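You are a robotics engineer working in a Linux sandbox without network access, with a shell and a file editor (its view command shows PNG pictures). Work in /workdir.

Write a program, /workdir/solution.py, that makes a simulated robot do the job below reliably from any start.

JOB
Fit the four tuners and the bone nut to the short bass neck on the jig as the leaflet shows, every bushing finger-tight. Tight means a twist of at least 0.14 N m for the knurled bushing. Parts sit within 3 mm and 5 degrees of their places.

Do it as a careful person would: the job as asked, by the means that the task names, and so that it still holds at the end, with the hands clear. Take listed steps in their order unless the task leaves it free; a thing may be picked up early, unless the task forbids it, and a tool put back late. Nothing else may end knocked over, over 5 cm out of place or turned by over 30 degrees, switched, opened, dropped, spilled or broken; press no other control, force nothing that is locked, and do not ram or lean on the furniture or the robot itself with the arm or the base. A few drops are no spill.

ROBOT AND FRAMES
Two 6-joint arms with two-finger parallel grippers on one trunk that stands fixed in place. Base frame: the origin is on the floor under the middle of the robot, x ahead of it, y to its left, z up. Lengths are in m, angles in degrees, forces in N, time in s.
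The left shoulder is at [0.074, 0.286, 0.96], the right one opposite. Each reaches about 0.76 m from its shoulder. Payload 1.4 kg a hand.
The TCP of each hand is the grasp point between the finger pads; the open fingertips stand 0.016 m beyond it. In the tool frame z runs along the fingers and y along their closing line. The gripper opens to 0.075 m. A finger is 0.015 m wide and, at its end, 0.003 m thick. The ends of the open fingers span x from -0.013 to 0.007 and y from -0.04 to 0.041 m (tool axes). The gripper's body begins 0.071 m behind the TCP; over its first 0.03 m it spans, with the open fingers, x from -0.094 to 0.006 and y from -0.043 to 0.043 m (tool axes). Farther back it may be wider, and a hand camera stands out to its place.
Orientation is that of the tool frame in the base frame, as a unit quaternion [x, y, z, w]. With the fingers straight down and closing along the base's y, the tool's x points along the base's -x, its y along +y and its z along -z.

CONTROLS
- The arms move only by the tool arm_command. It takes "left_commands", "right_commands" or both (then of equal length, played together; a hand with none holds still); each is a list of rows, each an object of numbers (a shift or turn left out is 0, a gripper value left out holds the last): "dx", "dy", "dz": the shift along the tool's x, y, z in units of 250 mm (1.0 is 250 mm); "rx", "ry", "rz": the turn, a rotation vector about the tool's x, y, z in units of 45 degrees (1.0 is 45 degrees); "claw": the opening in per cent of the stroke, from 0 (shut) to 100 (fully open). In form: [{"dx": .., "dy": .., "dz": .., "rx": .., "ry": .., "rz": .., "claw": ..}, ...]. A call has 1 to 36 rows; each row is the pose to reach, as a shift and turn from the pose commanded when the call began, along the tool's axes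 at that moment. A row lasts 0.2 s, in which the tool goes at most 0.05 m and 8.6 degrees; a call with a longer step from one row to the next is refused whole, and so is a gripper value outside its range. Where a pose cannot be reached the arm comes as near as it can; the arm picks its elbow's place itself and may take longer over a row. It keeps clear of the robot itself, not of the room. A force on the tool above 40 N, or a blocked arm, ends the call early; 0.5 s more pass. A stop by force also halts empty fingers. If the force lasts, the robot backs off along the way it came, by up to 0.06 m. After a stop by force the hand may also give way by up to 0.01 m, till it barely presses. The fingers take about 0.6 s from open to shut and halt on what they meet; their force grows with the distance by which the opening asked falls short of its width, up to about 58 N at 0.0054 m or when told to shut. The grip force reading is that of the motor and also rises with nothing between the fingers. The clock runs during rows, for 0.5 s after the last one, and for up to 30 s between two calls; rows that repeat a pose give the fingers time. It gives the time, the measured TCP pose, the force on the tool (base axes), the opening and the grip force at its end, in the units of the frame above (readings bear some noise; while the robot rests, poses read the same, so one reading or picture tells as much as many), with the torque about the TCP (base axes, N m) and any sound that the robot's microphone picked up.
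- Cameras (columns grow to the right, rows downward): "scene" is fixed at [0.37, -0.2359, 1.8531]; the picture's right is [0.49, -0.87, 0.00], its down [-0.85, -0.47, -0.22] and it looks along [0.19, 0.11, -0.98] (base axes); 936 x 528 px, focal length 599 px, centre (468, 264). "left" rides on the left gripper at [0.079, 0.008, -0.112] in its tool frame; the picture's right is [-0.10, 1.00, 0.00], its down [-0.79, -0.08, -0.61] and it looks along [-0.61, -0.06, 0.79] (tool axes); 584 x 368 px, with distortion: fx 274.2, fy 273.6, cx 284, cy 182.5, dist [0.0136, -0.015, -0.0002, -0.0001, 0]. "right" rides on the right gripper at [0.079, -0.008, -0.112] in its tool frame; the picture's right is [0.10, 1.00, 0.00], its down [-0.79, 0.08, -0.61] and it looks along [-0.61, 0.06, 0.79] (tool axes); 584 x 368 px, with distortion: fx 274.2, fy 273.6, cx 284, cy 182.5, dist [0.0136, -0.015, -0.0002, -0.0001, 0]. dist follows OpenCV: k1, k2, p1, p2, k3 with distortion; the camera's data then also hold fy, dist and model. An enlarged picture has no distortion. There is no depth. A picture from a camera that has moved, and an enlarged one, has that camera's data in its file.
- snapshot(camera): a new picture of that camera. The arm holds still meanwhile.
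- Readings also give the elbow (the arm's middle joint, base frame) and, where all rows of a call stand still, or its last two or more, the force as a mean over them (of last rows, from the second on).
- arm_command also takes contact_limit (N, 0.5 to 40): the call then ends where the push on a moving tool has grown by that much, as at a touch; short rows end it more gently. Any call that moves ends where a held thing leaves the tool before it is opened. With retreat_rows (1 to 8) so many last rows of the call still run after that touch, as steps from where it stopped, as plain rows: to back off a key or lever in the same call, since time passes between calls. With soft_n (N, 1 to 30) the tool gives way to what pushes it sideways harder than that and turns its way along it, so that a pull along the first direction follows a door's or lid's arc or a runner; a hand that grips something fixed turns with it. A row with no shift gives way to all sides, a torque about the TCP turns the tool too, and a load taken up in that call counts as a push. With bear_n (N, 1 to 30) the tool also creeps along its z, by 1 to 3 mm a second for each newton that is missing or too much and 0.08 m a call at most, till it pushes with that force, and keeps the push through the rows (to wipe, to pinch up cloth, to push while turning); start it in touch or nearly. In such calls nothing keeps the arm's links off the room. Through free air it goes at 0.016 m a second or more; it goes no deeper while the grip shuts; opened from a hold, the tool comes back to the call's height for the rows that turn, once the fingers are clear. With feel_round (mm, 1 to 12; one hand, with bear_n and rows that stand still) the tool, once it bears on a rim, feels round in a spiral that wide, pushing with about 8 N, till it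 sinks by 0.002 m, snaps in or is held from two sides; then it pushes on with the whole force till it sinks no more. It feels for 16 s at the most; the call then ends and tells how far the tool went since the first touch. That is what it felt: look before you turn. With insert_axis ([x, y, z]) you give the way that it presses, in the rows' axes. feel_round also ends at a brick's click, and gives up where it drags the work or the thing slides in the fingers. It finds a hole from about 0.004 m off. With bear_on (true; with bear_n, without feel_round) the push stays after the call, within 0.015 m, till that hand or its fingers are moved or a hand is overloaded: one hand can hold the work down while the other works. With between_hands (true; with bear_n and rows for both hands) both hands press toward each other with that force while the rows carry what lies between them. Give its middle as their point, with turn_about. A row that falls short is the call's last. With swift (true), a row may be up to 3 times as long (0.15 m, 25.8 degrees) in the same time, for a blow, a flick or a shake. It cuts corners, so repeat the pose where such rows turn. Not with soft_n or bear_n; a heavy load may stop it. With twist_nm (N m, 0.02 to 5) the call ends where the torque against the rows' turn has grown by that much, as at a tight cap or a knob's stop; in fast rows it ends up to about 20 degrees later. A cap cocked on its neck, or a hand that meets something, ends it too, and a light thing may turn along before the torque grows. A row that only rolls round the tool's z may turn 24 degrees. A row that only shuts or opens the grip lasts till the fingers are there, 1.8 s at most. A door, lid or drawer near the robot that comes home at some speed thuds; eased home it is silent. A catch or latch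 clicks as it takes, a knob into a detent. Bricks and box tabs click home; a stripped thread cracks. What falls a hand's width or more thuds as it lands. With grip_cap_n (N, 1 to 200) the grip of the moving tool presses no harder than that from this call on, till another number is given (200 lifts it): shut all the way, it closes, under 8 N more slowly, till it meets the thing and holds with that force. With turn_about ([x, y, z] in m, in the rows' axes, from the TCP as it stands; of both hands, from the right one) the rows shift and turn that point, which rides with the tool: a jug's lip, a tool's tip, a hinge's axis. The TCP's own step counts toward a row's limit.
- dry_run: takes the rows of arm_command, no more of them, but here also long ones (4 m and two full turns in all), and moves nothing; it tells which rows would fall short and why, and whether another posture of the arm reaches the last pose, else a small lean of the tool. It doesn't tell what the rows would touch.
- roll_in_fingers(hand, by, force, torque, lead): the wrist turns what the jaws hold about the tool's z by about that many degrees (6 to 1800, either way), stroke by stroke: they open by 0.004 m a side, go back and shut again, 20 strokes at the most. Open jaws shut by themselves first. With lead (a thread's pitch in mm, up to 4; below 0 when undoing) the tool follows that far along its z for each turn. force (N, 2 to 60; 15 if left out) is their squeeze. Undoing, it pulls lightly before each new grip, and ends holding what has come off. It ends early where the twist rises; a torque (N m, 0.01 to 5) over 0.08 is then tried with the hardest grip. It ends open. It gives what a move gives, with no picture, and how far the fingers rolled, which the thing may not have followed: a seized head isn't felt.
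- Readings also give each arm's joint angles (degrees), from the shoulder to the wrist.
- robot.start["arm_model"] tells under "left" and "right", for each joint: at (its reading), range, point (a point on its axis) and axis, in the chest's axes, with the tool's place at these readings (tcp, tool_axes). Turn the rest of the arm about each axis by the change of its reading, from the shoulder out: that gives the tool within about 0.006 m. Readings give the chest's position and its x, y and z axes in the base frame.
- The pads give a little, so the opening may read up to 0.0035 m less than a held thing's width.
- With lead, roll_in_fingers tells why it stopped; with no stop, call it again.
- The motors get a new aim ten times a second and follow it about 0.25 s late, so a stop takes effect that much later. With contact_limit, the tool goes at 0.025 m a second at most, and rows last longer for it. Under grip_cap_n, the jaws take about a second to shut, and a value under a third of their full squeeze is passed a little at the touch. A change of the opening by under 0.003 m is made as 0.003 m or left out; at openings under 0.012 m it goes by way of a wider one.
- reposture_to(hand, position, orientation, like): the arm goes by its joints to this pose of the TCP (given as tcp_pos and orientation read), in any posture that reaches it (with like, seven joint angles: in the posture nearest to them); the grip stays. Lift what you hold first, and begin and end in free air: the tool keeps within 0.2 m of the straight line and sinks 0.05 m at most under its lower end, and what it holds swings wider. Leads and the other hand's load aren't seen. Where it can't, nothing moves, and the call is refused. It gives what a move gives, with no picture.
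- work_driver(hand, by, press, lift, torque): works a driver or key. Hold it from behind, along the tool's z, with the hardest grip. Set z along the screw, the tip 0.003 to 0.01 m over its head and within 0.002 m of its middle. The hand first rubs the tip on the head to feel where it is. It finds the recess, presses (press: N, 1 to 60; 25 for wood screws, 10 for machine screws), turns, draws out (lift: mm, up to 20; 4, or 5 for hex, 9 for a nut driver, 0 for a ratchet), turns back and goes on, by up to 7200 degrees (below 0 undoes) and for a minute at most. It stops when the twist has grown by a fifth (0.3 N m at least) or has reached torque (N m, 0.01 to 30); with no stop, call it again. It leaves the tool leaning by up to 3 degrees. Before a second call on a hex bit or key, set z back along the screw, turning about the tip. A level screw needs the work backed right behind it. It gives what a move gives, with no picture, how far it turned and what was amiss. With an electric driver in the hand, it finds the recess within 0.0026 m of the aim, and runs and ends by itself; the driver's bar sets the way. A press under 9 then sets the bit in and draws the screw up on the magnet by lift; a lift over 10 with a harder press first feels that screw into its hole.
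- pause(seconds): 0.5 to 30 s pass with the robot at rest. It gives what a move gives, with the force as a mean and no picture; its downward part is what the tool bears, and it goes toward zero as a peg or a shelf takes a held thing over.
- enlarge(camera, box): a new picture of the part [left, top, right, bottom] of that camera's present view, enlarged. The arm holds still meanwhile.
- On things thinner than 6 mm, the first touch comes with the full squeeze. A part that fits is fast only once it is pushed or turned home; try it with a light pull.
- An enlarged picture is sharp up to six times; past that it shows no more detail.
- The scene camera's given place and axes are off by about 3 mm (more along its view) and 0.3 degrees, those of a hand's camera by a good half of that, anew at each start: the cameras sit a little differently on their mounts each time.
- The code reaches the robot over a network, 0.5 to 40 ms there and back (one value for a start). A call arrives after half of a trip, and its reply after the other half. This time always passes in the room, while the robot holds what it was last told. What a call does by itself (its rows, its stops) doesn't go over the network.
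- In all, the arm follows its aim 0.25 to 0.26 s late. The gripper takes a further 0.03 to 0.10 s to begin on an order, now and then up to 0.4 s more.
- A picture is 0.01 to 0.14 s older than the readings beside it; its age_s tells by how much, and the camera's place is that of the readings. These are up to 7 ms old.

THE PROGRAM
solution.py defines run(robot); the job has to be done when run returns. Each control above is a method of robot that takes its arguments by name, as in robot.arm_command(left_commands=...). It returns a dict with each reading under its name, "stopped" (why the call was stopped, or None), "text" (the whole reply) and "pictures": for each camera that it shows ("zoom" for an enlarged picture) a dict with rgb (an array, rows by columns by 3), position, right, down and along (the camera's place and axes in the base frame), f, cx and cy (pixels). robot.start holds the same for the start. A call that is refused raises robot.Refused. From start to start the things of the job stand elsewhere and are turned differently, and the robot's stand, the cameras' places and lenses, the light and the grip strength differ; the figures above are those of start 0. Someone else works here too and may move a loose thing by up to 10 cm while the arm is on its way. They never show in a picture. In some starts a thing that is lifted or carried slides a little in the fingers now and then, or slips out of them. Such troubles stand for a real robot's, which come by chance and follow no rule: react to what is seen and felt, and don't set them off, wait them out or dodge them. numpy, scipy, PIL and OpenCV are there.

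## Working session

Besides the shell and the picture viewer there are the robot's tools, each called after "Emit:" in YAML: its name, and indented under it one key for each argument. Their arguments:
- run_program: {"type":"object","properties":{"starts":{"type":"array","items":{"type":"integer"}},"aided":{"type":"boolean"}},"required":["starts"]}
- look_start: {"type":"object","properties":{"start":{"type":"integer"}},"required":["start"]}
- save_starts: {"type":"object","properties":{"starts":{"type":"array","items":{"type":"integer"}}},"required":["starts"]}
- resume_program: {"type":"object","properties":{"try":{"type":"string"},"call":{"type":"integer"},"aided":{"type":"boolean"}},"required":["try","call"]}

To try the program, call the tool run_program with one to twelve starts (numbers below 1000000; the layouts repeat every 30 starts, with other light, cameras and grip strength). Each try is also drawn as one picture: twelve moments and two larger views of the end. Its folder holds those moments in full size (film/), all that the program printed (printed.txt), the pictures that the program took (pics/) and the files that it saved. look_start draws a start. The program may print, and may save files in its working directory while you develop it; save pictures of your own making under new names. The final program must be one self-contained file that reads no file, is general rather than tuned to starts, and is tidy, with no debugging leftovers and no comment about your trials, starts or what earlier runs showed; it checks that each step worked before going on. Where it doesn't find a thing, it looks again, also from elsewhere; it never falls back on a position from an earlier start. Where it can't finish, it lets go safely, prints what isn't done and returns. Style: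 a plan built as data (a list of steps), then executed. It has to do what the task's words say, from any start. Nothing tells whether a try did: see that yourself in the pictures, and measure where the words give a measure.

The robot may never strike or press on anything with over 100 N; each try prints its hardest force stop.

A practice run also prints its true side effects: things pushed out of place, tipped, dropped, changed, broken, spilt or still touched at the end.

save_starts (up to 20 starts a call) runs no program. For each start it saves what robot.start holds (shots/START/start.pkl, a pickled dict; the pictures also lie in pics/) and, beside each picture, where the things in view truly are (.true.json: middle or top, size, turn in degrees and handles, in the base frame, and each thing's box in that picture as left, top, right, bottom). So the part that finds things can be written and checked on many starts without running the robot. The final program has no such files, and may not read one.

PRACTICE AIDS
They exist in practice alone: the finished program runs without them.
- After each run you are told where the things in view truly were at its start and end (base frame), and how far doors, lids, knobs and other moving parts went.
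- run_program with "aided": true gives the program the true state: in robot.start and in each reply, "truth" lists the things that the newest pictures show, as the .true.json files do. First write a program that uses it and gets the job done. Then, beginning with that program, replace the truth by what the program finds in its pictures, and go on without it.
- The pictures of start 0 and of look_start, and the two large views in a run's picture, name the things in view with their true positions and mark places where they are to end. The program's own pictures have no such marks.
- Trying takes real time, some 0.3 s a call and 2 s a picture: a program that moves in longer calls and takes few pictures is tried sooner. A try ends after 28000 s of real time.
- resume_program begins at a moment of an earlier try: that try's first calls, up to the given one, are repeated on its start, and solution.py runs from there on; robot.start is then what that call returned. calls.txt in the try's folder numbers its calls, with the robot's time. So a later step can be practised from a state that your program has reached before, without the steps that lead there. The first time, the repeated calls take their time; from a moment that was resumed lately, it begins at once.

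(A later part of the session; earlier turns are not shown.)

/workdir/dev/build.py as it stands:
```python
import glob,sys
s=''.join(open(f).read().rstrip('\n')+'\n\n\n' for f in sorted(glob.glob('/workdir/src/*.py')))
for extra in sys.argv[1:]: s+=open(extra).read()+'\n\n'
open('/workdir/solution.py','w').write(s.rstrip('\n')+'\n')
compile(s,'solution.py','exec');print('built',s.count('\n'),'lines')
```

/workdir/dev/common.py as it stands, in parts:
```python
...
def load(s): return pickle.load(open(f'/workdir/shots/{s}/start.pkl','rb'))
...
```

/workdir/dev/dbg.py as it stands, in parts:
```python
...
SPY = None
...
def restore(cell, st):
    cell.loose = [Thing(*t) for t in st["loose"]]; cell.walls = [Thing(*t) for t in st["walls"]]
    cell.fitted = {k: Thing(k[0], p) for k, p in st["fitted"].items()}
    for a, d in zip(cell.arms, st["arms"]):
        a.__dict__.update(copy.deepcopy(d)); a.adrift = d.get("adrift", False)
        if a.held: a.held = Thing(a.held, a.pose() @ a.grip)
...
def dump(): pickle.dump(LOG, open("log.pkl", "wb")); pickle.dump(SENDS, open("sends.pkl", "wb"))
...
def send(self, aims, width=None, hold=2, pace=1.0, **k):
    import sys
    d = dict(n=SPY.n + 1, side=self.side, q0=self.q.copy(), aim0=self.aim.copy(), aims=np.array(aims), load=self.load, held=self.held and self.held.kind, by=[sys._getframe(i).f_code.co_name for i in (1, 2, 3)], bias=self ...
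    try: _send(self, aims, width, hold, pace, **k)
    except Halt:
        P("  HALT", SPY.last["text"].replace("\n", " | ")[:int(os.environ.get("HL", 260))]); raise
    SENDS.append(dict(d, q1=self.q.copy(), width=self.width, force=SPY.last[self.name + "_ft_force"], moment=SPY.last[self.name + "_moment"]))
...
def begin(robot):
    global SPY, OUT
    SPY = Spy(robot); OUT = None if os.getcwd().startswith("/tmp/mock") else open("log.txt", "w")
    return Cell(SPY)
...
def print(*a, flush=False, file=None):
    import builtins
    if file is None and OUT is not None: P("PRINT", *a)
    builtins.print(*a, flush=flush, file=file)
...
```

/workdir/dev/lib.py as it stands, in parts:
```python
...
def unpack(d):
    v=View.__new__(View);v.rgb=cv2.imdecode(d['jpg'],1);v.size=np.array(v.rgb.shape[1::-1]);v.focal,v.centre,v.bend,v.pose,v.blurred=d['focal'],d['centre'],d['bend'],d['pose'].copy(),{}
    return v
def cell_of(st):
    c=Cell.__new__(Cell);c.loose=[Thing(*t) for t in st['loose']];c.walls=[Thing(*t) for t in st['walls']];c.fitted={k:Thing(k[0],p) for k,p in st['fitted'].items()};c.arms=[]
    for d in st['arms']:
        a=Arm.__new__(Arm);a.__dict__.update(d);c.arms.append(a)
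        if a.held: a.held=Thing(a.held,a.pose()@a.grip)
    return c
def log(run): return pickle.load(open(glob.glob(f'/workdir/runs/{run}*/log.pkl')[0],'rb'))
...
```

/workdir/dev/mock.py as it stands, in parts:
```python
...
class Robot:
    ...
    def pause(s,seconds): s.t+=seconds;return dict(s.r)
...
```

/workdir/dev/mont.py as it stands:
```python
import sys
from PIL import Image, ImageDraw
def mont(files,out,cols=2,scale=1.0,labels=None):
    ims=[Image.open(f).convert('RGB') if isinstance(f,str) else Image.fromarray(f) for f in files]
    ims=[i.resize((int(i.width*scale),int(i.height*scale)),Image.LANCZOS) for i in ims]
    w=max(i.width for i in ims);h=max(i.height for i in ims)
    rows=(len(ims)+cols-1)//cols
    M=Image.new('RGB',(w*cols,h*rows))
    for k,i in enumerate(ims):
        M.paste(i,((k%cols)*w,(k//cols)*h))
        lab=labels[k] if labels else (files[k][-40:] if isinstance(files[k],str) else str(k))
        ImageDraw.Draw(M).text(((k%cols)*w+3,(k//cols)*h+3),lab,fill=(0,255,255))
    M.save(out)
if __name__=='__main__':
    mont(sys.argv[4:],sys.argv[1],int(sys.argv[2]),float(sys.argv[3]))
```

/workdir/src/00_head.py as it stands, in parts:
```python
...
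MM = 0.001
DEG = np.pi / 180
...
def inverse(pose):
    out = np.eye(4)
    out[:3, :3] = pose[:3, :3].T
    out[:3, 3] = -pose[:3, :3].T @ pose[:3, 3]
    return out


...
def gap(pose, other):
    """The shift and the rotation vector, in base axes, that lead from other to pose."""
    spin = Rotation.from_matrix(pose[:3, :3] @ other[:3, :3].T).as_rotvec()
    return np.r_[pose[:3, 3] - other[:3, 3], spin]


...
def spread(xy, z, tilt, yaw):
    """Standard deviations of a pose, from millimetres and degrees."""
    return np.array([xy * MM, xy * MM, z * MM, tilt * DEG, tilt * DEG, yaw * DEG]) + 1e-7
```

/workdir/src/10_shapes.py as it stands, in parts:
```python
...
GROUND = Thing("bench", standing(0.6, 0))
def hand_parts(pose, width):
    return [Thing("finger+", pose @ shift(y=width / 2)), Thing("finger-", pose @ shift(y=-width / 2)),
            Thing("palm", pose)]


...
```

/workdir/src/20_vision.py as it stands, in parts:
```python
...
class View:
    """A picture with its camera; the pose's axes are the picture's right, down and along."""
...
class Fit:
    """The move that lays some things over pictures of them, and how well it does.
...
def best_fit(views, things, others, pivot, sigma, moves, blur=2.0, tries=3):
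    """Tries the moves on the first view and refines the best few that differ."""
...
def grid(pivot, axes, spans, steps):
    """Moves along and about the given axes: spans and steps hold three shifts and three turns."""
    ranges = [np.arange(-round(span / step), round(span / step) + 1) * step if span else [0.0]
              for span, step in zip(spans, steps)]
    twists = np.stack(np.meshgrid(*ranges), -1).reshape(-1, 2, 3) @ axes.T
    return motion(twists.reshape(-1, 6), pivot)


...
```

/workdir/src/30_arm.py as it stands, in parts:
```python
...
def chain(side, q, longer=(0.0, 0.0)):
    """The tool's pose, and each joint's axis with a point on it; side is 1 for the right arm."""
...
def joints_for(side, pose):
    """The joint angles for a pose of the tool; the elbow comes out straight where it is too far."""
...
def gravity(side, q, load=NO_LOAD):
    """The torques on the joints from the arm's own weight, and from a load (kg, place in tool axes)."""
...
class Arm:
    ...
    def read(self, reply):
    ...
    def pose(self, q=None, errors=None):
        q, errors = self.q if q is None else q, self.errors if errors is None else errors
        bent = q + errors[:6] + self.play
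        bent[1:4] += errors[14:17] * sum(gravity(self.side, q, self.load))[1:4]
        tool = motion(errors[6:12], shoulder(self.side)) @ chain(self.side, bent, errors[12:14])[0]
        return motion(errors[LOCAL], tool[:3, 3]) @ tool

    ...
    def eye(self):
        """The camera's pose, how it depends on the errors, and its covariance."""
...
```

```bash
cd /workdir/dev; cat ../runs/026_start4/pics/033_left.json; cat > t51.py <<'E'
from lib import *
np.set_printoptions(precision=1)
def six(g): return np.r_[g[:3] / MM, g[3:] / DEG]
for r in ['026_start4','026_start5','026_start6','026_start7','026_start11','026_start0','026_start8','026_start10']:
    print(r)
    first={}
    for e in log(r):
        if e['tag']!='look': continue
        fs=glob.glob(f"../runs/{r}/pics/{e['n']:03d}_{e['arm']}.json")
        if not fs: continue
        j=json.load(open(fs[0]))
        c=cell_of(e['state']);a=[a for a in c.arms if a.name==e['arm']][0]
        P=np.eye(4);P[:3,:3]=Rotation.from_matrix(np.stack([j['right'],j['down'],j['along']],1)).as_matrix();P[:3,3]=j['position']
        T=chain(a.side,a.q)[0]
        m=first.setdefault(a.name,inverse(T)@P)
        g=six(gap(P,T@m))
        if np.abs(g).max()>1.5: print(e['n'],g,j.get('age_s'))
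E
python t51.py
```

```text
{"position": [0.5288, 0.4177, 0.886], "right": [0.0159, 0.9987, 0.047], "down": [0.2754, -0.0496, 0.9601], "along": [0.9612, -0.0024, -0.2758], "f": 274.2, "cx": 284.0, "cy": 182.5, "fy": 273.6, "dist": [0.0136, -0.015, -0.0002, -0.0001, 0], "model": "radial", "age_s": 0.021}026_start4
33 [-51.4 156.5 -36.1  -0.8  14.7  34.2] 0.021
71 [-11.4 172.   -5.8  -0.1   9.9  33.5] 0.024
104 [104.1 240.2 -15.8  45.5  18.  -54.8] 0.045
122 [-254.6  182.5  -37.9    3.7   12.8   34.7] 0.031
133 [-26.1 169.8 -24.1   1.7  11.6  33.4] 0.028
142 [-33.5 167.4 -46.4   0.3  15.3  32.7] 0.019
150 [-30.3 165.6 -33.6   0.6  13.1  33.8] 0.049
154 [-29.2 166.7 -65.9  -0.2  14.4  33.9] 0.02
167 [-30.4 204.6 -58.3  -0.3   9.8  40.1] 0.046
169 [-27.6 204.5 -44.4  -0.5   8.7  40.8] 0.021
171 [-29.9 204.3 -39.9  -0.1   7.7  40.7] 0.052
173 [-31.9 205.  -56.9   0.    8.8  40.8] 0.035
177 [-32.3 203.5 -19.5  -0.2   7.1  40.7] 0.028
180 [-192.9  231.5  -29.5   18.2    2.2  -39.9] 0.039
206 [-18.4 169.2 -39.8   3.2  11.8  34.3] 0.028
208 [-18.  168.6 -36.5   4.   11.4  34.3] 0.024
210 [-17.1 168.5 -38.2   3.8  11.7  34.4] 0.039
238 [330.    3.2 -22.1   0.1   8.  109.7] 0.027
271 [-185.7  228.9  -52.4   16.9    4.1  -40.7] 0.027
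299 [-30.6 213.9 -54.9   3.8  14.7  33.9] 0.028
026_start5
23 [ 28.    5.6  -5.8   3.4   3.2 109.5] 0.097
42 [ 16.1 -31.3 -46.7   8.2   3.6 109.7] 0.113
49 [ 15.5 -31.2 -32.4   8.6   2.5 109.7] 0.098
54 [ 13.8 -30.3 -41.5   7.8   3.5 110.1] 0.122
79 [ 16.9 -32.6 -33.5  10.3   2.5 109.4] 0.123
87 [  82.6  -55.   -12.9  -14.1   -0.9 -152.8] 0.108
99 [-108.3   68.8  -31.     4.5   -1.7    7. ] 0.127
101 [-102.4   67.6  -63.4    4.3   -0.9    6.5] 0.099
140 [  3.3  13.  -51.9  10.5  -0.7 109.8] 0.123
144 [  1.5  13.8 -23.1   8.9  -1.5 110. ] 0.123
150 [-126.    -3.1  -98.6    2.9   -2.4   15.9] 0.115
163 [  -2.    54.3  -60.2   16.2   25.1 -159. ] 0.099
169 [-114.5   59.2 -136.1   23.4   28.6 -160. ] 0.111
181 [-125.2    2.9 -102.7  -41.   -24.7   97.1] 0.115
201 [  97.8 -260.6  -28.6    8.9  -26.9   33.4] 0.098
221 [-39.9 -37.6 -37.5   3.8   4.1 115.2] 0.099
230 [138.5 145.4  28.6   2.4   3.3 155.8] 0.11
291 [  6.4  33.5 -76.4   3.9   2.8  96.6] 0.121
356 [145.8 224.5  -3.1   6.5  -2.1 161.9] 0.128
359 [143.5 222.8   9.3  13.6  -3.1 159.8] 0.117
026_start6
54 [-179.5   32.6 -104.3   21.4   36.2  -51.3] 0.029
62 [209.3 230.4 -28.8  -1.4  -0.7  70.7] 0.044
108 [  48.5  -21.9  -97.5   -1.5   43.9 -133.4] 0.046
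122 [-156.9  115.1  -98.8   29.1   27.1  -33.2] 0.037
128 [ 99.8  86.8 -84.8  -4.    7.5 158.3] 0.046
154 [-204.8   33.3 -103.6  -96.4  -26.5  139.1] 0.018
194 [133.1 178.2 -97.9  28.2  32.3  38.3] 0.041
214 [  19.9  227.9 -109.    27.    35.4   37.4] 0.027
290 [-171.1  -59.5  -97.    89.3    4.5 -120.6] 0.046
301 [196.2 221.7 -89.1  75.5 -28.5 -71. ] 0.039
026_start7
23 [-148.   105.7   15.8    1.4   17.5   48.1] 0.046
41 [ 33.3 212.6 -53.    4.6  22.2  -5.5] 0.028
68 [173.2 291.9  -1.   10.4  17.2  55.8] 0.05
106 [-97.5 198.9 -35.2   6.8  17.9  46.9] 0.047
113 [-97.2 199.2   4.7   6.6  16.   47.5] 0.034
119 [-351.7  251.7  -47.1    4.9   22.3   71.3] 0.051
128 [-95.6 153.1 -49.7   7.   19.9  48.4] 0.024
133 [175.1 131.   54.8   6.1  20.5 139.4] 0.023
137 [175.5 132.   23.9   4.4  21.7 138.8] 0.051
143 [ 64.4 157.1 -29.1   4.1  19.8 138.7] 0.027
149 [ 56.  160.4   7.7   2.1  19.4 138. ] 0.03
152 [ 33.7 128.5  11.4   4.3  -6.5  51.2] 0.031
181 [ 39.1 -54.4 -34.3  18.9  -9.3 -21. ] 0.031
189 [ 73.8 215.2 -19.2  16.3  -0.2  54.5] 0.022
192 [ 67.7 213.3 -16.9  17.    0.5  53.4] 0.041
205 [-108.2  232.9  -35.2   12.3   13.9   30.9] 0.043
207 [-106.2  232.2  -39.8   12.9   13.9   30.9] 0.02
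245 [-42.  189.3   2.4  11.5  21.7  65.5] 0.038
247 [-230.   -63.   -20.5   14.3    8.2   12.4] 0.024
266 [-238.1  -12.2  -84.1   14.7   11.8   11.9] 0.021
374 [ 52.7  49.5  15.   16.2  49.4 115. ] 0.027
026_start11
23 [ -3.9 255.1 -56.5 -15.3 -10.3 -37.1] 0.048
42 [-228.8 -102.4  -75.8   12.9  -10.3  -38.9] 0.025
84 [-246.1   72.6  -40.1   -3.3  -18.   -39.1] 0.03
87 [-251.9   73.8  -55.9   -2.7  -15.6  -39. ] 0.047
89 [-253.4   74.7  -45.    -2.9  -15.7  -38.8] 0.047
107 [179.5 233.9 -47.4  -8.1  -8.   68. ] 0.024
115 [-259.7   68.5  -99.3    1.8  -12.   -67.9] 0.038
181 [-293.3   40.4  -86.7  -20.5  -18.7 -174.8] 0.048
193 [-257.7  -58.9  -66.7    8.3   -8.8  -40. ] 0.04
205 [-244.4  -57.3  -90.3    8.3  -12.8  -39.2] 0.036
207 [ 41.9 -47.3 -70.6   8.9 -15.6 -42.6] 0.046
210 [ 29.5 -42.5 -32.8   8.9 -14.7 -42.7] 0.05
215 [-221.5   59.1  -79.8    4.4  -19.3    0.8] 0.05
225 [-223.7   69.4  -55.8    4.4  -19.5    2.7] 0.022
227 [-224.3   69.4  -60.7    4.5  -19.     2.6] 0.045
229 [-218.9   69.3  -60.7    4.7  -19.8    2. ] 0.023
241 [-502.6   41.2  -81.7    3.3  -15.3    5.6] 0.023
026_start0
23 [  4.9 -15.2  59.3   3.1  42.5  72.3] 0.023
76 [-13.3 -17.  -12.8 -23.   43.1  71.3] 0.019
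116 [-12.3 -17.9 -18.8 -40.5  35.   68. ] 0.026
118 [  20.3   92.3  -90.    18.    -8.9 -142.5] 0.019
120 [  19.1   93.8  -48.9   17.    -8.7 -142.7] 0.016
137 [242.5  58.   76.2 -38.7  41.7  77.4] 0.034
149 [-227.3 -131.2  113.3  -18.3   86.   108.6] 0.046
174 [ 62.9 122.4   7.   10.2  81.8 153.3] 0.046
195 [-27.3  25.5 -26.7 -36.9  47.1  64.3] 0.021
270 [-28.3  42.5  54.3  -0.7  52.3  69.8] 0.028
316 [-17.4  41.9   4.2 -23.6  51.4  61. ] 0.047
485 [-15.1 -11.5   2.  -25.4  43.4  68. ] 0.033
520 [-284.1 -212.6  -19.1  -25.1   46.2   73.7] 0.035
560 [163.3 216.4  80.2 -23.2  38.2  68.5] 0.029
609 [-200.2 -238.4  -53.1  -23.4   42.4   71.8] 0.018
618 [-23.6  -8.6  33.7 -25.2  40.8  73.3] 0.016
026_start8
39 [-157.5  201.1  -61.9    2.9   -4.     1.3] 0.022
43 [-154.3  198.9  -66.1    2.8   -3.2    1.3] 0.04
53 [-157.9  198.7  -75.9    2.6   -4.     1. ] 0.042
60 [-156.2  198.2  -76.3    2.    -3.2    1.4] 0.02
62 [-157.7  198.   -60.4    1.9   -3.     1.3] 0.033
83 [-183.6  -80.4  -86.7    0.4   -1.5   93. ] 0.022
96 [-78.7 241.4 -69.    0.9  -2.8   1.3] 0.02
98 [-78.9 241.  -66.    1.   -3.1   1.2] 0.02
113 [-147.4  291.2  -92.9    2.4   -8.6  -17.3] 0.043
143 [ -76.4 -143.2  -20.7   22.6  -38.1  -50.5] 0.044
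177 [-59.6 431.8  32.7 -29.9   7.1  84.2] 0.019
180 [-78.5 424.5  41.4 -29.4   8.8  86.7] 0.037
191 [ 87.5 193.9   2.2 -36.   12.3  84.7] 0.041
203 [ 82.9 193.   54.7 -38.1  10.4  83.5] 0.036
206 [ 71.7 169.1  66.1  -7.3   1.2  -0.9] 0.052
236 [311.5 285.1 -34.3  17.2 -30.  -34.2] 0.047
254 [-157.9  235.9  -38.1    3.6   -6.2    8.8] 0.032
289 [-159.7  197.3  -94.8    0.1   -1.4   -0.9] 0.05
330 [-149.4  243.9  -68.9    3.5   -3.2    1.6] 0.035
026_start10
47 [  0.7 -24.7 -51.5 -10.6  10.3 148.6] 0.05
56 [98.9 10.2 22.2 -1.4  9.5 76.9] 0.046
84 [373.1 -25.1  28.4   1.1   9.2  95.3] 0.051
94 [99.6 50.6  6.2 -0.6 11.3 77.5] 0.029
118 [101.6  62.3 -14.6  -1.   10.8  75.6] 0.024
120 [102.1  62.6 -11.9   0.4  10.6  75.5] 0.04
124 [101.6  61.7 -12.3  -0.9  10.9  75.6] 0.026
129 [-276.9 -127.5  -28.3  -21.5    2.4  173.4] 0.025
141 [-80.  -36.1 -99.9 -24.8   2.  165.5] 0.026
149 [-87.1 -97.9 -27.1 -18.3  -9.2  74.6] 0.045
152 [ -72.2 -101.3  -50.9  -18.5   -9.3   73.6] 0.038
159 [ 223.  -140.7    1.6    8.4  -19.3   38.9] 0.033
162 [ 222.1 -138.7   90.7    8.9  -20.2   38.1] 0.035
177 [ 196.4 -139.2  -17.1   20.8  -14.5  -20.8] 0.041
182 [ 176.7 -141.9   24.9   19.6  -14.3  -19.5] 0.037
199 [96.6 30.5 -1.7  0.3  8.4 78.5] 0.047
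204 [213.5  85.4  46.2   5.3  14.  137. ] 0.051
212 [ 98.7  -9.9 -31.6  -0.2  12.4  99.3] 0.039
214 [ 96.4 -10.2   1.2   0.5  12.1  99.7] 0.046
234 [ -56.  -167.9  -86.     5.4    7.7   52.7] 0.05
247 [ 83.3 -18.6 -25.6   5.2  10.9  91.5] 0.049
266 [92.8 13.9  8.9  5.4  8.5 78.1] 0.052
280 [363.6 366.   61.2   1.9  10.3  39.7] 0.038
314 [-152.9 -362.1  -53.    -5.7   14.    99.3] 0.05
316 [-158.3 -355.5  -71.4   -2.8   14.   100.3] 0.045
326 [ 96.7 -22.1  -1.3  -4.4  13.1 102. ] 0.047
352 [374.2 449.8  40.6   0.6   9.3  66.4] 0.032
393 [-282.8 -512.8   46.3   -1.1   38.5  134.3] 0.045
396 [-285.2 -523.1    5.4   -2.3   37.6  134.9] 0.029
422 [ -64.5 -403.1  -91.   -11.4    0.4   16.9] 0.047
431 [173.3 182.  -36.6 -11.4  -3.2  16.8] 0.047
451 [-159.8 -374.   -32.4    3.3   15.6   89.9] 0.035
```

```bash
cd /workdir/dev; cat > t51.py <<'E'
from lib import *
np.set_printoptions(precision=1)
def six(g): return np.r_[g[:3] / MM, g[3:] / DEG]
for r in ['026_start4','026_start5','026_start6','026_start7','026_start11']:
    print(r)
    first={};out=0
    fs={a:sorted(glob.glob(f"../runs/{r}/pics/*_{a}.json"))[1:] for a in('left','right')}
    L=[e for e in log(r) if e['tag']=='look']
    print({a:(len(fs[a]),sum(e['arm']==a for e in L)) for a in fs})
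    for e in L:
        j=json.load(open(fs[e['arm']].pop(0)))
        c=cell_of(e['state']);a=[a for a in c.arms if a.name==e['arm']][0]
        P=np.eye(4);P[:3,:3]=Rotation.from_matrix(np.stack([j['right'],j['down'],j['along']],1)).as_matrix();P[:3,3]=j['position']
        T=chain(a.side,a.q)[0]
        m=first.setdefault(a.name,inverse(T)@P)
        g=six(gap(P,T@m))
        if np.abs(g).max()>1.5 and out<8: print(e['n'],g,j.get('age_s'));out+=1
E
python t51.py
```

```text
026_start4
{'left': (86, 86), 'right': (0, 0)}
026_start5
{'left': (103, 103), 'right': (0, 0)}
026_start6
{'left': (69, 69), 'right': (0, 0)}
29 [ 1.5 -0.2  0.3  0.   0.1  0. ] 0.033
026_start7
{'left': (98, 98), 'right': (0, 0)}
026_start11
{'left': (71, 71), 'right': (15, 15)}
```

```bash
cd /workdir/dev; cat > t52.py <<'E'
from lib import *
np.set_printoptions(precision=1,formatter={'float':lambda x:'%5.1f'%x})
def six(g): return np.r_[g[:3] / MM, g[3:] / DEG]
def truepose(e):
    c=cell_of(e.get('after',e['state']));a=[a for a in c.arms if a.name==e['arm']][0]
    v=unpack(e['view']);v.pose=a.pose()@a.mount
    eye,axes=v.pose[:3,3],v.pose[:3,:3]
    hand=hand_parts(a.pose(),a.width)+[a.held]*bool(a.held)+[GROUND]
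    best=None
    for span in (2,13):
        moves=grid(eye,axes,(0,0,0,span*DEG,min(span,5)*DEG,2*DEG),np.array([0,0,0,.6,.6,1.5])*DEG)
        for rep in range(2):
            f=best_fit([v],c.things,hand,eye,spread(15,15,5,5),moves,2.5,5)
            if best is None or f.quality>best.quality: best=f
            break
        if best.quality>0.55: break
    f=Fit([v],c.things,hand,eye,spread(15,15,5,5),(6,3,1.5),best.move)
    tool=inverse(f.move)@v.pose@inverse(a.mount)
    return a,tool,f
if __name__=='__main__':
    r,lo,hi=sys.argv[1],int(sys.argv[2]),int(sys.argv[3])
    for e in log(r):
        if e['tag']=='look' and lo<=e['n']<=hi:
            a,tool,f=truepose(e)
            print(e['n'],e['arm'][0],'q %.2f n %4d'%(f.quality,f.count),'q',a.q,'true-filter',six(gap(tool,a.pose())),'dq',joints_for(a.side,tool)-a.q,'g',sum(gravity(a.side,a.q,a.load))[1:5],a.held and a.held.kind)
E
python t52.py 026_start4 0 125
```

```text
14 l q 0.70 n 1204 q [ -1.5  30.5  85.0  58.8  90.2   0.5] true-filter [  0.2   0.1   0.9  -0.1   0.5   0.0] dq [  1.5   7.8 -11.9  10.7   2.3   1.8] g [  8.7   4.7   0.1  -0.0] None
16 l q 0.80 n  940 q [ -0.2  23.5 101.1  23.4 103.2  27.7] true-filter [  0.8   0.3  -0.6   0.0   0.1   0.1] dq [  1.1   7.5 -10.0   9.7   2.5   1.4] g [  8.2   5.1   0.7  -0.1] None
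18 l q 0.82 n  949 q [ -7.2  24.9 104.0   7.8  69.0 -24.5] true-filter [  0.3   0.1   0.1   0.0   0.1   0.0] dq [  1.9   6.8  -9.4   9.1   3.4   1.9] g [  8.5   5.2   0.9   0.1] None
20 l q 0.82 n  596 q [-32.4  39.6  89.1  16.2  78.2 -19.3] true-filter [  0.0   0.0   0.3  -0.1   0.2   0.2] dq [  3.0   5.8  -9.4  10.1   3.4   3.3] g [ 10.0   5.1   0.8   0.1] None
23 l q 0.81 n  595 q [-31.9  45.0  89.2  12.2  78.2 -19.6] true-filter [  0.5  -0.0  -0.3  -0.3   0.2  -0.1] dq [  3.0   5.8  -9.9  10.7   3.1   3.4] g [ 10.3   4.8   0.8   0.1] None
29 l q 0.84 n  897 q [-12.1  62.4  46.0  35.5  84.5  -6.5] true-filter [ -0.7  -0.8   0.9   0.0   1.2   0.3] dq [  2.0  18.9 -32.2  24.0   3.1   2.1] g [ 12.7   5.7   0.9   0.0] tuner
33 l q 0.48 n  441 q [-12.6  67.0  36.8  36.5  85.1  -7.2] true-filter [  8.4   1.7  23.1   0.2  -6.6   0.2] dq [  1.6   2.1  -0.5   1.4   1.8   2.4] g [ 13.1   5.8   1.0   0.0] tuner
35 l q 0.22 n  253 q [-32.0  43.1  87.2  13.2  78.9 -18.5] true-filter [  6.7   5.1  10.4  -2.2  -3.1   1.8] dq [  1.8   5.7  -9.8   9.8   0.6   5.0] g [ 10.7   5.2   0.9   0.1] tuner
54 l q 0.83 n  624 q [-32.6  39.0  91.9  11.0  74.4 -23.7] true-filter [ -0.7  -0.4   0.6   0.2  -0.2   0.3] dq [  3.3   5.3  -8.5   9.7   3.9   3.6] g [  9.9   5.0   0.9   0.1] None
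56 l q 0.75 n  593 q [-32.6  44.3  92.2   7.1  74.5 -23.7] true-filter [  0.7  -0.0  -0.3  -0.0  -0.1  -0.0] dq [  3.1   5.6  -9.6  10.6   3.4   3.4] g [ 10.2   4.8   0.8   0.1] None
61 l q 0.74 n  714 q [-13.3  59.7  49.0  30.3  80.5 -12.1] true-filter [ -0.5  -0.2   2.2   0.4  -0.1   0.2] dq [  2.1  19.1 -35.2  24.3   3.3   2.1] g [ 12.7   5.8   1.0   0.1] tuner
66 l q 0.71 n  707 q [-13.3  59.7  54.6  24.2  81.5 -11.3] true-filter [  1.0   0.1   2.7   0.5  -0.9   0.1] dq [  1.9  12.9 -23.5  17.6   3.5   2.1] g [ 12.6   5.8   1.0   0.1] tuner
71 l q 0.75 n  768 q [-13.3  60.3  54.9  24.7  81.3 -11.3] true-filter [ -0.1  -0.3   1.9   0.5  -0.8   0.2] dq [  2.0  12.0 -22.2  17.0   3.5   2.1] g [ 12.6   5.7   1.0   0.1] tuner
73 l q 0.78 n  823 q [-13.3  61.6  54.7  24.4  81.4 -11.4] true-filter [  0.1  -0.1   2.3   0.4  -0.9   0.1] dq [  1.9  11.8 -22.3  17.0   3.3   2.2] g [ 12.7   5.7   1.0   0.1] tuner
75 l q 0.76 n  794 q [-13.3  60.9  54.3  25.0  81.3 -11.4] true-filter [ -0.4  -0.1   0.3   0.3  -0.7   0.2] dq [  1.9  12.0 -21.8  16.5   3.4   2.2] g [ 12.6   5.7   1.0   0.1] tuner
78 l q 0.76 n  808 q [-13.1  60.8  54.8  25.0  81.9 -11.4] true-filter [ -0.4   0.6   1.3   0.2  -0.6   0.2] dq [  1.8  12.1 -22.5  17.1   3.2   2.1] g [ 12.6   5.7   1.0   0.1] tuner
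80 l q 0.80 n  843 q [-13.2  61.8  55.0  24.4  81.6 -11.4] true-filter [ -0.3   0.1   1.2   0.1  -0.6   0.1] dq [  1.8  11.6 -22.0  16.9   3.2   2.1] g [ 12.7   5.7   0.9   0.1] tuner
84 l q 0.70 n  720 q [-13.2  57.6  54.4  26.9  81.6 -11.4] true-filter [ -0.4   0.1  -0.3   0.1  -0.2   0.2] dq [  1.9  12.7 -22.9  17.1   3.4   2.1] g [ 12.1   5.6   0.9   0.1] None
86 l q 0.77 n  672 q [ -7.8  29.9 106.7  35.5  86.9 -97.9] true-filter [  0.4  -0.1  -0.6  -0.2   0.1  -0.1] dq [  1.7   6.7 -10.6  10.5   2.4   2.5] g [  8.0   4.1   0.2   0.0] None
89 l q 0.74 n  492 q [ -7.3  35.1 107.0  30.7  87.5 -99.3] true-filter [  0.4  -0.1  -0.5  -0.2   0.1  -0.1] dq [  1.6   6.5 -11.0  11.2   2.3   2.2] g [  8.3   3.9   0.2  -0.0] None
97 l q 0.91 n  296 q [-21.0  37.0  98.5  37.6  88.5  73.5] true-filter [  0.5  -1.5  -2.1   0.2  -0.5   0.4] dq [  3.4   6.0  -9.4   9.3   2.4   4.1] g [  9.1   4.3   0.2   0.1] tuner
104 l q 0.72 n  825 q [-16.1  17.9 126.7  -0.8  83.1  -9.6] true-filter [ -0.7  -0.1  -0.8   0.0  -0.0   0.1] dq [  2.7   6.1  -7.7   8.2   3.6   2.9] g [  6.8   4.4   0.8   0.0] None
108 l q 0.66 n  687 q [-15.2  23.9 127.5  -7.3  83.7  -7.5] true-filter [ -0.1   0.0   0.2   0.0   0.1   0.0] dq [  2.6   5.9  -8.9   9.8   3.5   2.6] g [  7.1   4.0   0.8   0.0] None
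113 l q 0.73 n  768 q [ -8.4  61.5  46.9  32.4  86.8  -2.8] true-filter [ -0.2  -0.1  -0.0   0.1   0.9   0.4] dq [  1.6  18.7 -33.1  23.8   3.4   1.9] g [ 12.8   5.8   1.0   0.0] tuner
116 l q 0.74 n  868 q [ -8.2  62.9  46.9  31.0  86.2  -2.0] true-filter [  2.3   0.6   6.0   0.4  -1.2   0.3] dq [  1.6  17.3 -33.1  22.7   3.5   1.8] g [ 12.8   5.8   1.0   0.0] tuner
118 l q 0.74 n  793 q [ -8.4  63.4  47.5  31.6  85.6  -2.1] true-filter [  0.5  -0.1   1.9   0.3  -0.9   0.3] dq [  1.7  17.7 -33.8  22.8   3.5   2.0] g [ 12.8   5.7   0.9   0.0] tuner
122 l q 0.75 n  961 q [ -8.4  62.9  50.1  30.0  85.4  -2.3] true-filter [  0.1  -0.3   0.6   0.3  -0.9   0.0] dq [  1.7  15.5 -28.8  20.1   3.4   1.8] g [ 12.8   5.7   0.9   0.0] tuner
124 l q 0.75 n  950 q [ -8.4  63.5  49.9  29.5  85.5  -2.3] true-filter [ -0.2  -0.2   1.8   0.3  -0.9   0.0] dq [  1.7  15.5 -29.7  20.7   3.3   1.8] g [ 12.8   5.7   0.9   0.0] tuner
```

```bash
cd /workdir/dev; python t52.py 026_start5 188 300; python t52.py 026_start11 112 140
```

```text
191 l q 0.67 n  575 q [ 17.7  58.1  57.2  36.0  76.4 -75.6] true-filter [ -0.1   0.1   0.6  -0.0  -0.3   0.2] dq [  0.5  -6.1  11.2  -9.7   0.3   2.4] g [ 11.9   5.3   0.7   0.1] None
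193 l q 0.74 n  737 q [ 13.3  24.8 122.9   2.2  66.6 -33.4] true-filter [ -0.2   0.3   0.5   0.0   0.2  -0.1] dq [  0.5  -3.1   4.1  -4.9  -0.1   1.8] g [  7.3   4.1   0.7   0.2] None
196 l q 0.65 n  623 q [ 13.5  32.4 122.9  -5.8  67.3 -32.6] true-filter [ -1.0   0.7   0.6   0.0   0.2   0.2] dq [  0.4  -3.0   4.4  -5.5  -0.1   2.2] g [  7.8   3.6   0.7   0.2] None
201 l q 0.59 n  292 q [-13.8  66.2  37.5  39.8  74.4 -21.7] true-filter [  6.5   4.4  11.4   0.6  -2.0   0.1] dq [ -0.6  -8.9  15.3 -12.4  -1.0   1.4] g [ 12.6   5.5   0.8   0.1] washer
203 l q 0.74 n  629 q [ 13.2  29.7 122.6  -2.3  66.9 -32.3] true-filter [ -0.6   0.3   0.5   0.1   0.2   0.0] dq [  0.4  -3.0   4.3  -5.3   0.1   2.2] g [  7.6   3.8   0.7   0.2] washer
221 l q 0.74 n  721 q [ 12.0  26.8 119.9   5.4  63.0 -39.7] true-filter [ -0.1   0.8   0.7   0.1   0.3   0.0] dq [  0.3  -3.3   4.1  -4.5   0.1   2.0] g [  7.6   4.1   0.6   0.2] None
223 l q 0.67 n  548 q [ 12.1  33.6 119.8  -0.8  63.0 -39.8] true-filter [ -1.2   1.0   1.0  -0.1   0.3   0.1] dq [  0.2  -3.2   4.6  -5.1  -0.2   2.1] g [  8.0   3.7   0.6   0.2] None
228 l q 0.60 n  282 q [-13.5  67.3  36.7  40.0  74.0 -21.7] true-filter [  8.5   4.2  15.7   0.8  -2.7   0.2] dq [ -0.5  -9.4  15.8 -13.1  -0.8   1.5] g [ 12.7   5.5   0.8   0.1] washer
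230 l q 0.74 n  570 q [ 12.2  30.7 120.0   2.8  62.9 -39.2] true-filter [ -0.4   0.6   0.6   0.0   0.2   0.0] dq [  0.3  -3.0   4.4  -5.2  -0.0   2.2] g [  7.8   3.8   0.6   0.2] washer
247 l q 0.75 n  733 q [ 12.0  27.0 119.0   6.1  62.8 -39.8] true-filter [  0.1   0.5   0.4   0.1   0.3  -0.0] dq [  0.3  -3.2   4.1  -4.5  -0.0   2.0] g [  7.6   4.1   0.6   0.2] None
249 l q 0.65 n  552 q [ 12.1  34.4 118.8  -0.1  62.7 -39.9] true-filter [ -1.0   1.2   1.0  -0.0   0.3   0.1] dq [  0.1  -3.2   4.6  -5.2  -0.1   2.1] g [  8.0   3.7   0.6   0.2] None
256 l q 0.64 n  315 q [-13.8  66.6  36.3  40.5  72.6 -22.2] true-filter [ -1.5   1.0   2.1   0.3  -0.9   0.1] dq [ -0.6  -9.2  16.6 -12.6  -0.9   1.4] g [ 12.7   5.5   0.8   0.1] washer
258 l q 0.63 n  494 q [-13.7  68.9  39.0  40.5  72.5 -22.7] true-filter [ -1.5  -0.3  -1.4  -0.0   0.3   0.2] dq [ -0.6  -8.3  16.0 -11.9  -0.8   1.5] g [ 12.7   5.4   0.7   0.1] washer
263 l q 0.65 n  459 q [-13.8  66.8  43.7  36.0  72.6 -21.9] true-filter [ -0.3  -0.2  -0.1   0.0   0.2   0.2] dq [ -0.5  -7.1  13.8 -10.7  -0.8   1.5] g [ 12.6   5.4   0.8   0.1] washer
265 l q 0.64 n  490 q [-13.7  67.1  44.1  35.7  72.6 -21.9] true-filter [ -0.0   0.2  -0.5  -0.0   0.2   0.1] dq [ -0.6  -7.0  13.4 -10.5  -1.0   1.4] g [ 12.6   5.4   0.8   0.1] washer
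267 l q 0.62 n  483 q [-13.8  65.9  44.3  36.2  72.6 -21.9] true-filter [ -0.1   0.2  -0.1  -0.0   0.2   0.1] dq [ -0.5  -6.9  13.4 -10.5  -0.9   1.5] g [ 12.5   5.4   0.8   0.1] washer
269 l q 0.65 n  460 q [-13.8  65.8  45.2  34.8  73.0 -21.9] true-filter [ -0.2   0.1   0.1   0.0   0.1   0.2] dq [ -0.5  -6.8  13.2 -10.4  -0.9   1.5] g [ 12.5   5.4   0.8   0.1] washer
271 l q 0.65 n  507 q [-13.7  67.4  44.4  35.2  72.9 -21.9] true-filter [ -0.2  -0.0   0.1   0.1   0.4   0.1] dq [ -0.5  -6.8  12.9  -9.9  -0.7   1.3] g [ 12.6   5.4   0.7   0.1] washer
279 l q 0.64 n  471 q [-13.6  65.1  44.2  37.1  72.8 -22.3] true-filter [ -0.4  -0.1   0.2  -0.0   0.2   0.2] dq [ -0.6  -7.0  13.4 -10.2  -0.7   1.6] g [ 12.5   5.4   0.8   0.1] None
281 l q 0.76 n  716 q [ 21.9  28.6 114.7   7.1  72.6 -26.8] true-filter [ -0.1   0.1   0.1   0.0   0.0  -0.1] dq [  0.9  -3.2   4.4  -5.3   0.3   2.4] g [  8.0   4.3   0.7   0.1] None
284 l q 0.70 n  672 q [ 21.6  35.5 114.6   3.4  73.1 -26.8] true-filter [ -0.1   0.1   0.1   0.1   0.1   0.1] dq [  0.7  -3.0   4.6  -5.6   0.2   2.4] g [  8.4   3.9   0.6   0.1] None
291 l q 0.62 n  300 q [ -7.7  67.5  35.0  44.7  85.6  -8.0] true-filter [ 12.1   4.3  19.5   0.3  -3.2   0.0] dq [ -0.5  -9.4  14.8 -12.7  -1.0   1.4] g [ 12.6   5.5   0.8   0.0] washer
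293 l q 0.77 n  634 q [ 21.5  33.1 115.3   4.8  72.7 -27.1] true-filter [ -0.6   0.3   0.7   0.1   0.2   0.0] dq [  0.7  -3.0   4.3  -5.1   0.3   2.4] g [  8.2   4.0   0.6   0.1] washer
115 l q 0.80 n  765 q [ 13.6  76.8  26.6  34.8 121.6  28.3] true-filter [ -0.7  -0.1  -0.0   0.1  -0.4  -0.1] dq [  0.4 -11.9  23.7 -14.1  -0.2   1.9] g [ 13.5   5.8   1.0  -0.2] tuner
125 l q 0.74 n  742 q [ 13.2  82.6  19.9  36.0 123.0  27.8] true-filter [ -0.4  -0.3  -0.3   0.0   1.6   0.1] dq [  0.6 -12.3  24.2 -12.0  -0.4   2.5] g [ 13.7   5.8   1.0  -0.3] tuner
129 l q 0.76 n  774 q [ 13.2  81.9  21.3  34.3 123.0  27.5] true-filter [ -0.6  -0.2   0.4  -0.1  -0.3  -0.1] dq [  0.7 -14.2  28.9 -16.9  -0.1   2.1] g [ 13.7   5.8   1.0  -0.2] tuner
131 l q 0.75 n  759 q [ 13.3  83.4  19.9  35.1 123.1  27.5] true-filter [ -0.3   0.2   0.1   0.1   0.8   0.3] dq [  0.6 -12.8  25.3 -13.1   0.1   2.7] g [ 13.7   5.8   1.0  -0.3] tuner
133 l q 0.79 n  787 q [ 13.3  80.5  16.8  36.7 123.0  27.5] true-filter [ -4.9   1.1 -28.7   0.8   3.6  -0.3] dq [  0.6 -11.2  27.1 -13.8  -0.3   2.0] g [ 13.7   5.9   1.0  -0.2] tuner
135 l q 0.73 n  633 q [  8.5  59.3  64.2  69.1  40.5 -105.6] true-filter [  0.4   0.5  -0.0   0.0  -0.1  -0.0] dq [ -0.0  -4.7   8.5  -6.9  -0.1   1.9] g [ 11.1   4.3  -0.3   0.5] tuner
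```

```bash
cd /workdir; cat > dev/e12.py <<'E'
def probe(cell, arm, tag):
    r = cell.robot.snapshot(camera=arm.name); pic = r["pictures"][arm.name]
    v = View(pic); given = v.pose.copy()
    tool = given @ inverse(probe.m) if hasattr(probe, "m") else None
    if tool is None: probe.m = inverse(chain(arm.side, arm.q)[0]) @ given; tool = chain(arm.side, arm.q)[0]
    v.pose = arm.pose() @ arm.mount
    eye, axes = v.pose[:3, 3], v.pose[:3, :3]
    hand = hand_parts(arm.pose(), arm.width) + [arm.held] * bool(arm.held) + [GROUND]
    moves = grid(eye, axes, (0, 0, 0, 13 * DEG, 3 * DEG, 2 * DEG), np.array([0, 0, 0, .6, .6, 1.5]) * DEG)
    f = best_fit([v], cell.things, hand, eye, spread(15, 15, 5, 5), moves, 2.5, 5)
    f = Fit([v], cell.things, hand, eye, spread(15, 15, 5, 5), (6, 3, 1.5), f.move)
    P(tag, "t %.2f" % r.get("time_s", -1), "age", pic.get("age_s"), "q", r.get(arm.name + "_joint angles"), "given-q", six(gap(tool, chain(arm.side, arm.q)[0])), "true-filter", six(gap(inverse(f.move) @ v.pose @ inverse(arm.mount), arm.pose())), "q %.2f" % f.quality)
def run(robot):
    cell = begin(robot)
    L = pickle.load(open("/workdir/runs/026_start4/log.pkl", "rb")); e = [e for e in L if e["n"] == 23][-1]
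    e29 = [e for e in L if e["n"] == 29][-1]
    restore(cell, e29["state"]); arm = cell.arms[0]; arm.errors = e["state"]["arms"][0]["errors"]
    for a in cell.arms: a.read(robot.start)
    P("start", robot.start["time_s"], robot.start["left_joint angles"], arm.aim)
    shots = []
    for k in range(3): probe(cell, arm, "now")
    for s in (0.5, 0.5, 0.6, 0.7, 1.0, 2.0):
        r = cell.robot.pause(seconds=s); arm.read(r); P("pause", r["left_joint angles"], r["left_ft_force"]); probe(cell, arm, "after")
    for k in range(4):
        arm.send([arm.aim], hold=2); P("same", SPY.last["left_joint angles"]); probe(cell, arm, "after")
    dump()
E
python dev/build.py dev/dbg.py dev/e12.py; sed -n 1,3p runs/026_start4/calls.txt
```

```text
built 1938 lines
1 1.8 s reposture_to
2 4.0 s reposture_to
3 4.0 s snapshot
```

Emit:
resume_program:
  try: "026_start4"
  call: 28

```text
start 4: the program ran to its end; ended at 61 s after 23 calls; force stops 0; side effects: new tuner is still touched; picture: runs/027_start4/film.png
truly, at the start (base frame, m): short bass neck middle [0.57, 0.182, 0.754], turned -89.0 degrees; bone nut middle [0.494, 0.219, 0.745], turned -71.0 degrees; bass tuner middle [0.534, 0.543, 0.766], turned -85.0 degrees; washer middle [0.442, 0.152, 0.756], turned -102.0 degrees; bass tuner middle [0.44, 0.391, 0.766], turned 84.0 degrees; washer middle [0.432, 0.105, 0.756], turned -102.0 degrees; bass tuner middle [0.43, 0.542, 0.766], turned -60.0 degrees; washer middle [0.423, 0.058, 0.756], turned -102.0 degrees; bass tuner middle [0.409, 0.256, 0.766], turned -168.0 degrees; washer middle [0.413, 0.011, 0.756], turned -102.0 degrees; knurled bushing middle [0.535, -0.224, 0.744], turned -17.0 degrees; knurled bushing middle [0.584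, -0.182, 0.744], turned 131.0 degrees; knurled bushing middle [0.513, -0.355, 0.744], turned -90.0 degrees; knurled bushing middle [0.447, -0.145, 0.744], turned -5.0 degrees; washer rest middle [0.422, 0.054, 0.747], turned -102.0 degrees
truly, at the end (base frame, m): short bass neck middle [0.57, 0.182, 0.754], turned -89.0 degrees; bone nut middle [0.494, 0.219, 0.745], turned -71.0 degrees; bass tuner middle [0.676, 0.407, 0.821], turned -90.0 degrees; washer middle [0.442, 0.152, 0.756], turned -102.0 degrees; washer middle [0.432, 0.105, 0.756], turned -102.0 degrees; bass tuner middle [0.43, 0.542, 0.766], turned -60.0 degrees; washer middle [0.423, 0.058, 0.756], turned -102.0 degrees; bass tuner middle [0.409, 0.256, 0.766], turned -168.0 degrees; washer middle [0.413, 0.011, 0.756], turned -102.0 degrees; knurled bushing middle [0.535, -0.224, 0.744], turned -17.0 degrees; knurled bushing middle [0.584, -0.182, 0.744], turned 131.0 degrees; knurled bushing middle [0.513, -0.355, 0.744], turned -90.0 degrees; knurled bushing middle [0.447, -0.145, 0.744], turned -5.0 degrees; washer rest middle [0.422, 0.054, 0.747], turned -102.0 degrees; tuner leaflet middle [0.917, 0.062, 0.873], turned -93.0 degrees
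```

```bash
cd /workdir; cut -c1-230 runs/027_start4/log.txt
```

```text
[0 0s] start 44.0 [-12.1, 62.4, 0.0, 46.0, 35.5, 84.5, -6.5] [-12.5  63.6  45.   35.6  85.1  -5.9]
[1 0s] now t -1.00 age 0.041 q None given-q [0. 0. 0. 0. 0. 0.] true-filter [-21.4  -7.7 -22.2  -0.5   3.7  -0.2] q 0.85
[2 0s] now t -1.00 age 0.041 q None given-q [-0.4 -0.1 -0.4 -0.   0.1  0. ] true-filter [-11.4  -5.6  -6.1   0.2   1.1  -0.1] q 0.78
[3 0s] now t -1.00 age 0.03 q None given-q [ 1.1  0.3  2.6  0.1 -0.3  0. ] true-filter [-5.1 -4.6  2.7  0.4 -0.2 -0.1] q 0.76
[4 46s] pause [-12.1, 62.4, 0.0, 45.5, 35.8, 84.6, -6.5] [-5.0, -1.0, -1.0]
[5 46s] after t -1.00 age 0.038 q None given-q [ 0.2 -0.2  0.1 -0.1 -0.1 -0. ] true-filter [-6.1 -4.9  0.7  0.3 -0.  -0.1] q 0.73
[6 48s] pause [-12.1, 62.4, 0.0, 45.5, 35.8, 84.6, -6.5] [-5.7, -0.9, -0.9]
[7 48s] after t -1.00 age 0.036 q None given-q [ 0.2 -0.1  0.1 -0.1 -0.1 -0. ] true-filter [-6.2 -5.   0.7  0.3 -0.  -0.1] q 0.74
[8 49s] pause [-12.1, 62.4, 0.0, 45.4, 35.8, 84.6, -6.5] [-5.0, -1.1, -1.2]
[9 49s] after t -1.00 age 0.021 q None given-q [ 0.1 -0.1  0.1 -0.1 -0.1 -0. ] true-filter [-6.2 -4.9  0.6  0.3 -0.1 -0.1] q 0.75
[10 50s] pause [-12.1, 62.4, 0.0, 45.4, 35.8, 84.6, -6.5] [-5.1, -1.6, -0.9]
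[11 50s] after t -1.00 age 0.029 q None given-q [ 0.2 -0.1  0.1 -0.1 -0.1 -0. ] true-filter [-6.3 -5.   0.6  0.3  0.  -0.1] q 0.75
[12 52s] pause [-12.1, 62.5, 0.0, 45.4, 35.9, 84.6, -6.5] [-5.6, -0.7, -1.1]
[13 52s] after t -1.00 age 0.036 q None given-q [ 0.3 -0.1  0.1 -0.1 -0.1  0. ] true-filter [-6.2 -4.8  0.6  0.3 -0.  -0.1] q 0.74
[14 55s] pause [-12.2, 62.5, 0.0, 45.3, 35.9, 84.6, -6.5] [-4.8, -0.4, -1.4]
[15 55s] after t -1.00 age 0.028 q None given-q [ 0.3 -0.4 -0.1 -0.1 -0.1 -0. ] true-filter [-6.1 -5.1  0.4  0.3 -0.  -0.1] q 0.75
[16 57s] same [-12.2, 62.5, 0.0, 45.3, 35.9, 84.6, -6.4]
[17 57s] after t -1.00 age 0.023 q None given-q [ 0.5 -0.1  0.  -0.  -0.1 -0.1] true-filter [-6.2 -5.1  0.3  0.4 -0.  -0.2] q 0.74
[18 58s] same [-12.2, 62.5, 0.0, 45.3, 35.9, 84.6, -6.4]
[19 58s] after t -1.00 age 0.027 q None given-q [ 0.5 -0.2  0.  -0.  -0.1 -0.1] true-filter [-6.1 -5.   0.2  0.3 -0.1 -0.2] q 0.74
[20 60s] same [-12.2, 62.5, 0.0, 45.2, 35.9, 84.6, -6.4]
[21 60s] after t -1.00 age 0.042 q None given-q [ 0.4 -0.2  0.  -0.  -0.1 -0.1] true-filter [-6.3 -5.   0.3  0.3 -0.  -0.2] q 0.75
[22 61s] same [-12.2, 62.6, 0.0, 45.2, 35.9, 84.6, -6.4]
[23 61s] after t -1.00 age 0.036 q None given-q [ 0.4 -0.   0.1 -0.  -0.1 -0.1] true-filter [-6.3 -4.9  0.4  0.3 -0.  -0.2] q 0.74
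```

```bash
cd /workdir; cat > dev/e12.py <<'E'
def fitpic(cell, arm, pic):
    v = View(pic); given = v.pose.copy()
    if not hasattr(fitpic, "m"): fitpic.m = inverse(chain(arm.side, arm.q)[0]) @ given
    tool = given @ inverse(fitpic.m)
    v.pose = arm.pose() @ arm.mount
    eye, axes = v.pose[:3, 3], v.pose[:3, :3]
    hand = hand_parts(arm.pose(), arm.width) + [arm.held] * bool(arm.held) + [GROUND]
    moves = grid(eye, axes, (0, 0, 0, 13 * DEG, 3 * DEG, 2 * DEG), np.array([0, 0, 0, .6, .6, 1.5]) * DEG)
    f = best_fit([v], cell.things, hand, eye, spread(15, 15, 5, 5), moves, 2.5, 5)
    f = Fit([v], cell.things, hand, eye, spread(15, 15, 5, 5), (6, 3, 1.5), f.move)
    P("age", pic.get("age_s"), "given-q", six(gap(tool, chain(arm.side, arm.q)[0])), "true-filter", six(gap(inverse(f.move) @ v.pose @ inverse(arm.mount), arm.pose())), "q %.2f" % f.quality)
def run(robot):
    pics = []
    for k in range(40):
        pics.append(robot.snapshot(camera="left")["pictures"]["left"]); time.sleep(0.02 if k < 20 else 0.08)
    r = robot.pause(seconds=0.5)
    cell = begin(robot)
    L = pickle.load(open("/workdir/runs/026_start4/log.pkl", "rb")); e = [e for e in L if e["n"] == 23][-1]
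    e29 = [e for e in L if e["n"] == 29][-1]
    restore(cell, e29["state"]); arm = cell.arms[0]; arm.errors = e["state"]["arms"][0]["errors"]
    for a in cell.arms: a.read(robot.start)
    P("start", robot.start["time_s"], r["time_s"])
    for p in pics: fitpic(cell, arm, p)
E
python dev/build.py dev/dbg.py dev/e12.py
```

```text
built 1935 lines
```

Emit:
resume_program:
  try: "026_start4"
  call: 28

```text
start 4: the program ran to its end; ended at 49 s after 41 calls; force stops 0; side effects: new tuner is still touched; picture: runs/028_start4/film.png
truly, at the start (base frame, m): short bass neck middle [0.57, 0.182, 0.754], turned -89.0 degrees; bone nut middle [0.494, 0.219, 0.745], turned -71.0 degrees; bass tuner middle [0.534, 0.543, 0.766], turned -85.0 degrees; washer middle [0.442, 0.152, 0.756], turned -102.0 degrees; bass tuner middle [0.44, 0.391, 0.766], turned 84.0 degrees; washer middle [0.432, 0.105, 0.756], turned -102.0 degrees; bass tuner middle [0.43, 0.542, 0.766], turned -60.0 degrees; washer middle [0.423, 0.058, 0.756], turned -102.0 degrees; bass tuner middle [0.409, 0.256, 0.766], turned -168.0 degrees; washer middle [0.413, 0.011, 0.756], turned -102.0 degrees; knurled bushing middle [0.535, -0.224, 0.744], turned -17.0 degrees; knurled bushing middle [0.584, -0.182, 0.744], turned 131.0 degrees; knurled bushing middle [0.513, -0.355, 0.744], turned -90.0 degrees; knurled bushing middle [0.447, -0.145, 0.744], turned -5.0 degrees; washer rest middle [0.422, 0.054, 0.747], turned -102.0 degrees
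truly, at the end (base frame, m): short bass neck middle [0.57, 0.182, 0.754], turned -89.0 degrees; bone nut middle [0.494, 0.219, 0.745], turned -71.0 degrees; bass tuner middle [0.676, 0.406, 0.821], turned -90.0 degrees; washer middle [0.442, 0.152, 0.756], turned -102.0 degrees; washer middle [0.432, 0.105, 0.756], turned -102.0 degrees; bass tuner middle [0.43, 0.542, 0.766], turned -60.0 degrees; washer middle [0.423, 0.058, 0.756], turned -102.0 degrees; bass tuner middle [0.409, 0.256, 0.766], turned -168.0 degrees; washer middle [0.413, 0.011, 0.756], turned -102.0 degrees; knurled bushing middle [0.535, -0.224, 0.744], turned -17.0 degrees; knurled bushing middle [0.584, -0.182, 0.744], turned 131.0 degrees; knurled bushing middle [0.513, -0.355, 0.744], turned -90.0 degrees; knurled bushing middle [0.447, -0.145, 0.744], turned -5.0 degrees; washer rest middle [0.422, 0.054, 0.747], turned -102.0 degrees; tuner leaflet middle [0.917, 0.062, 0.873], turned -93.0 degrees
```

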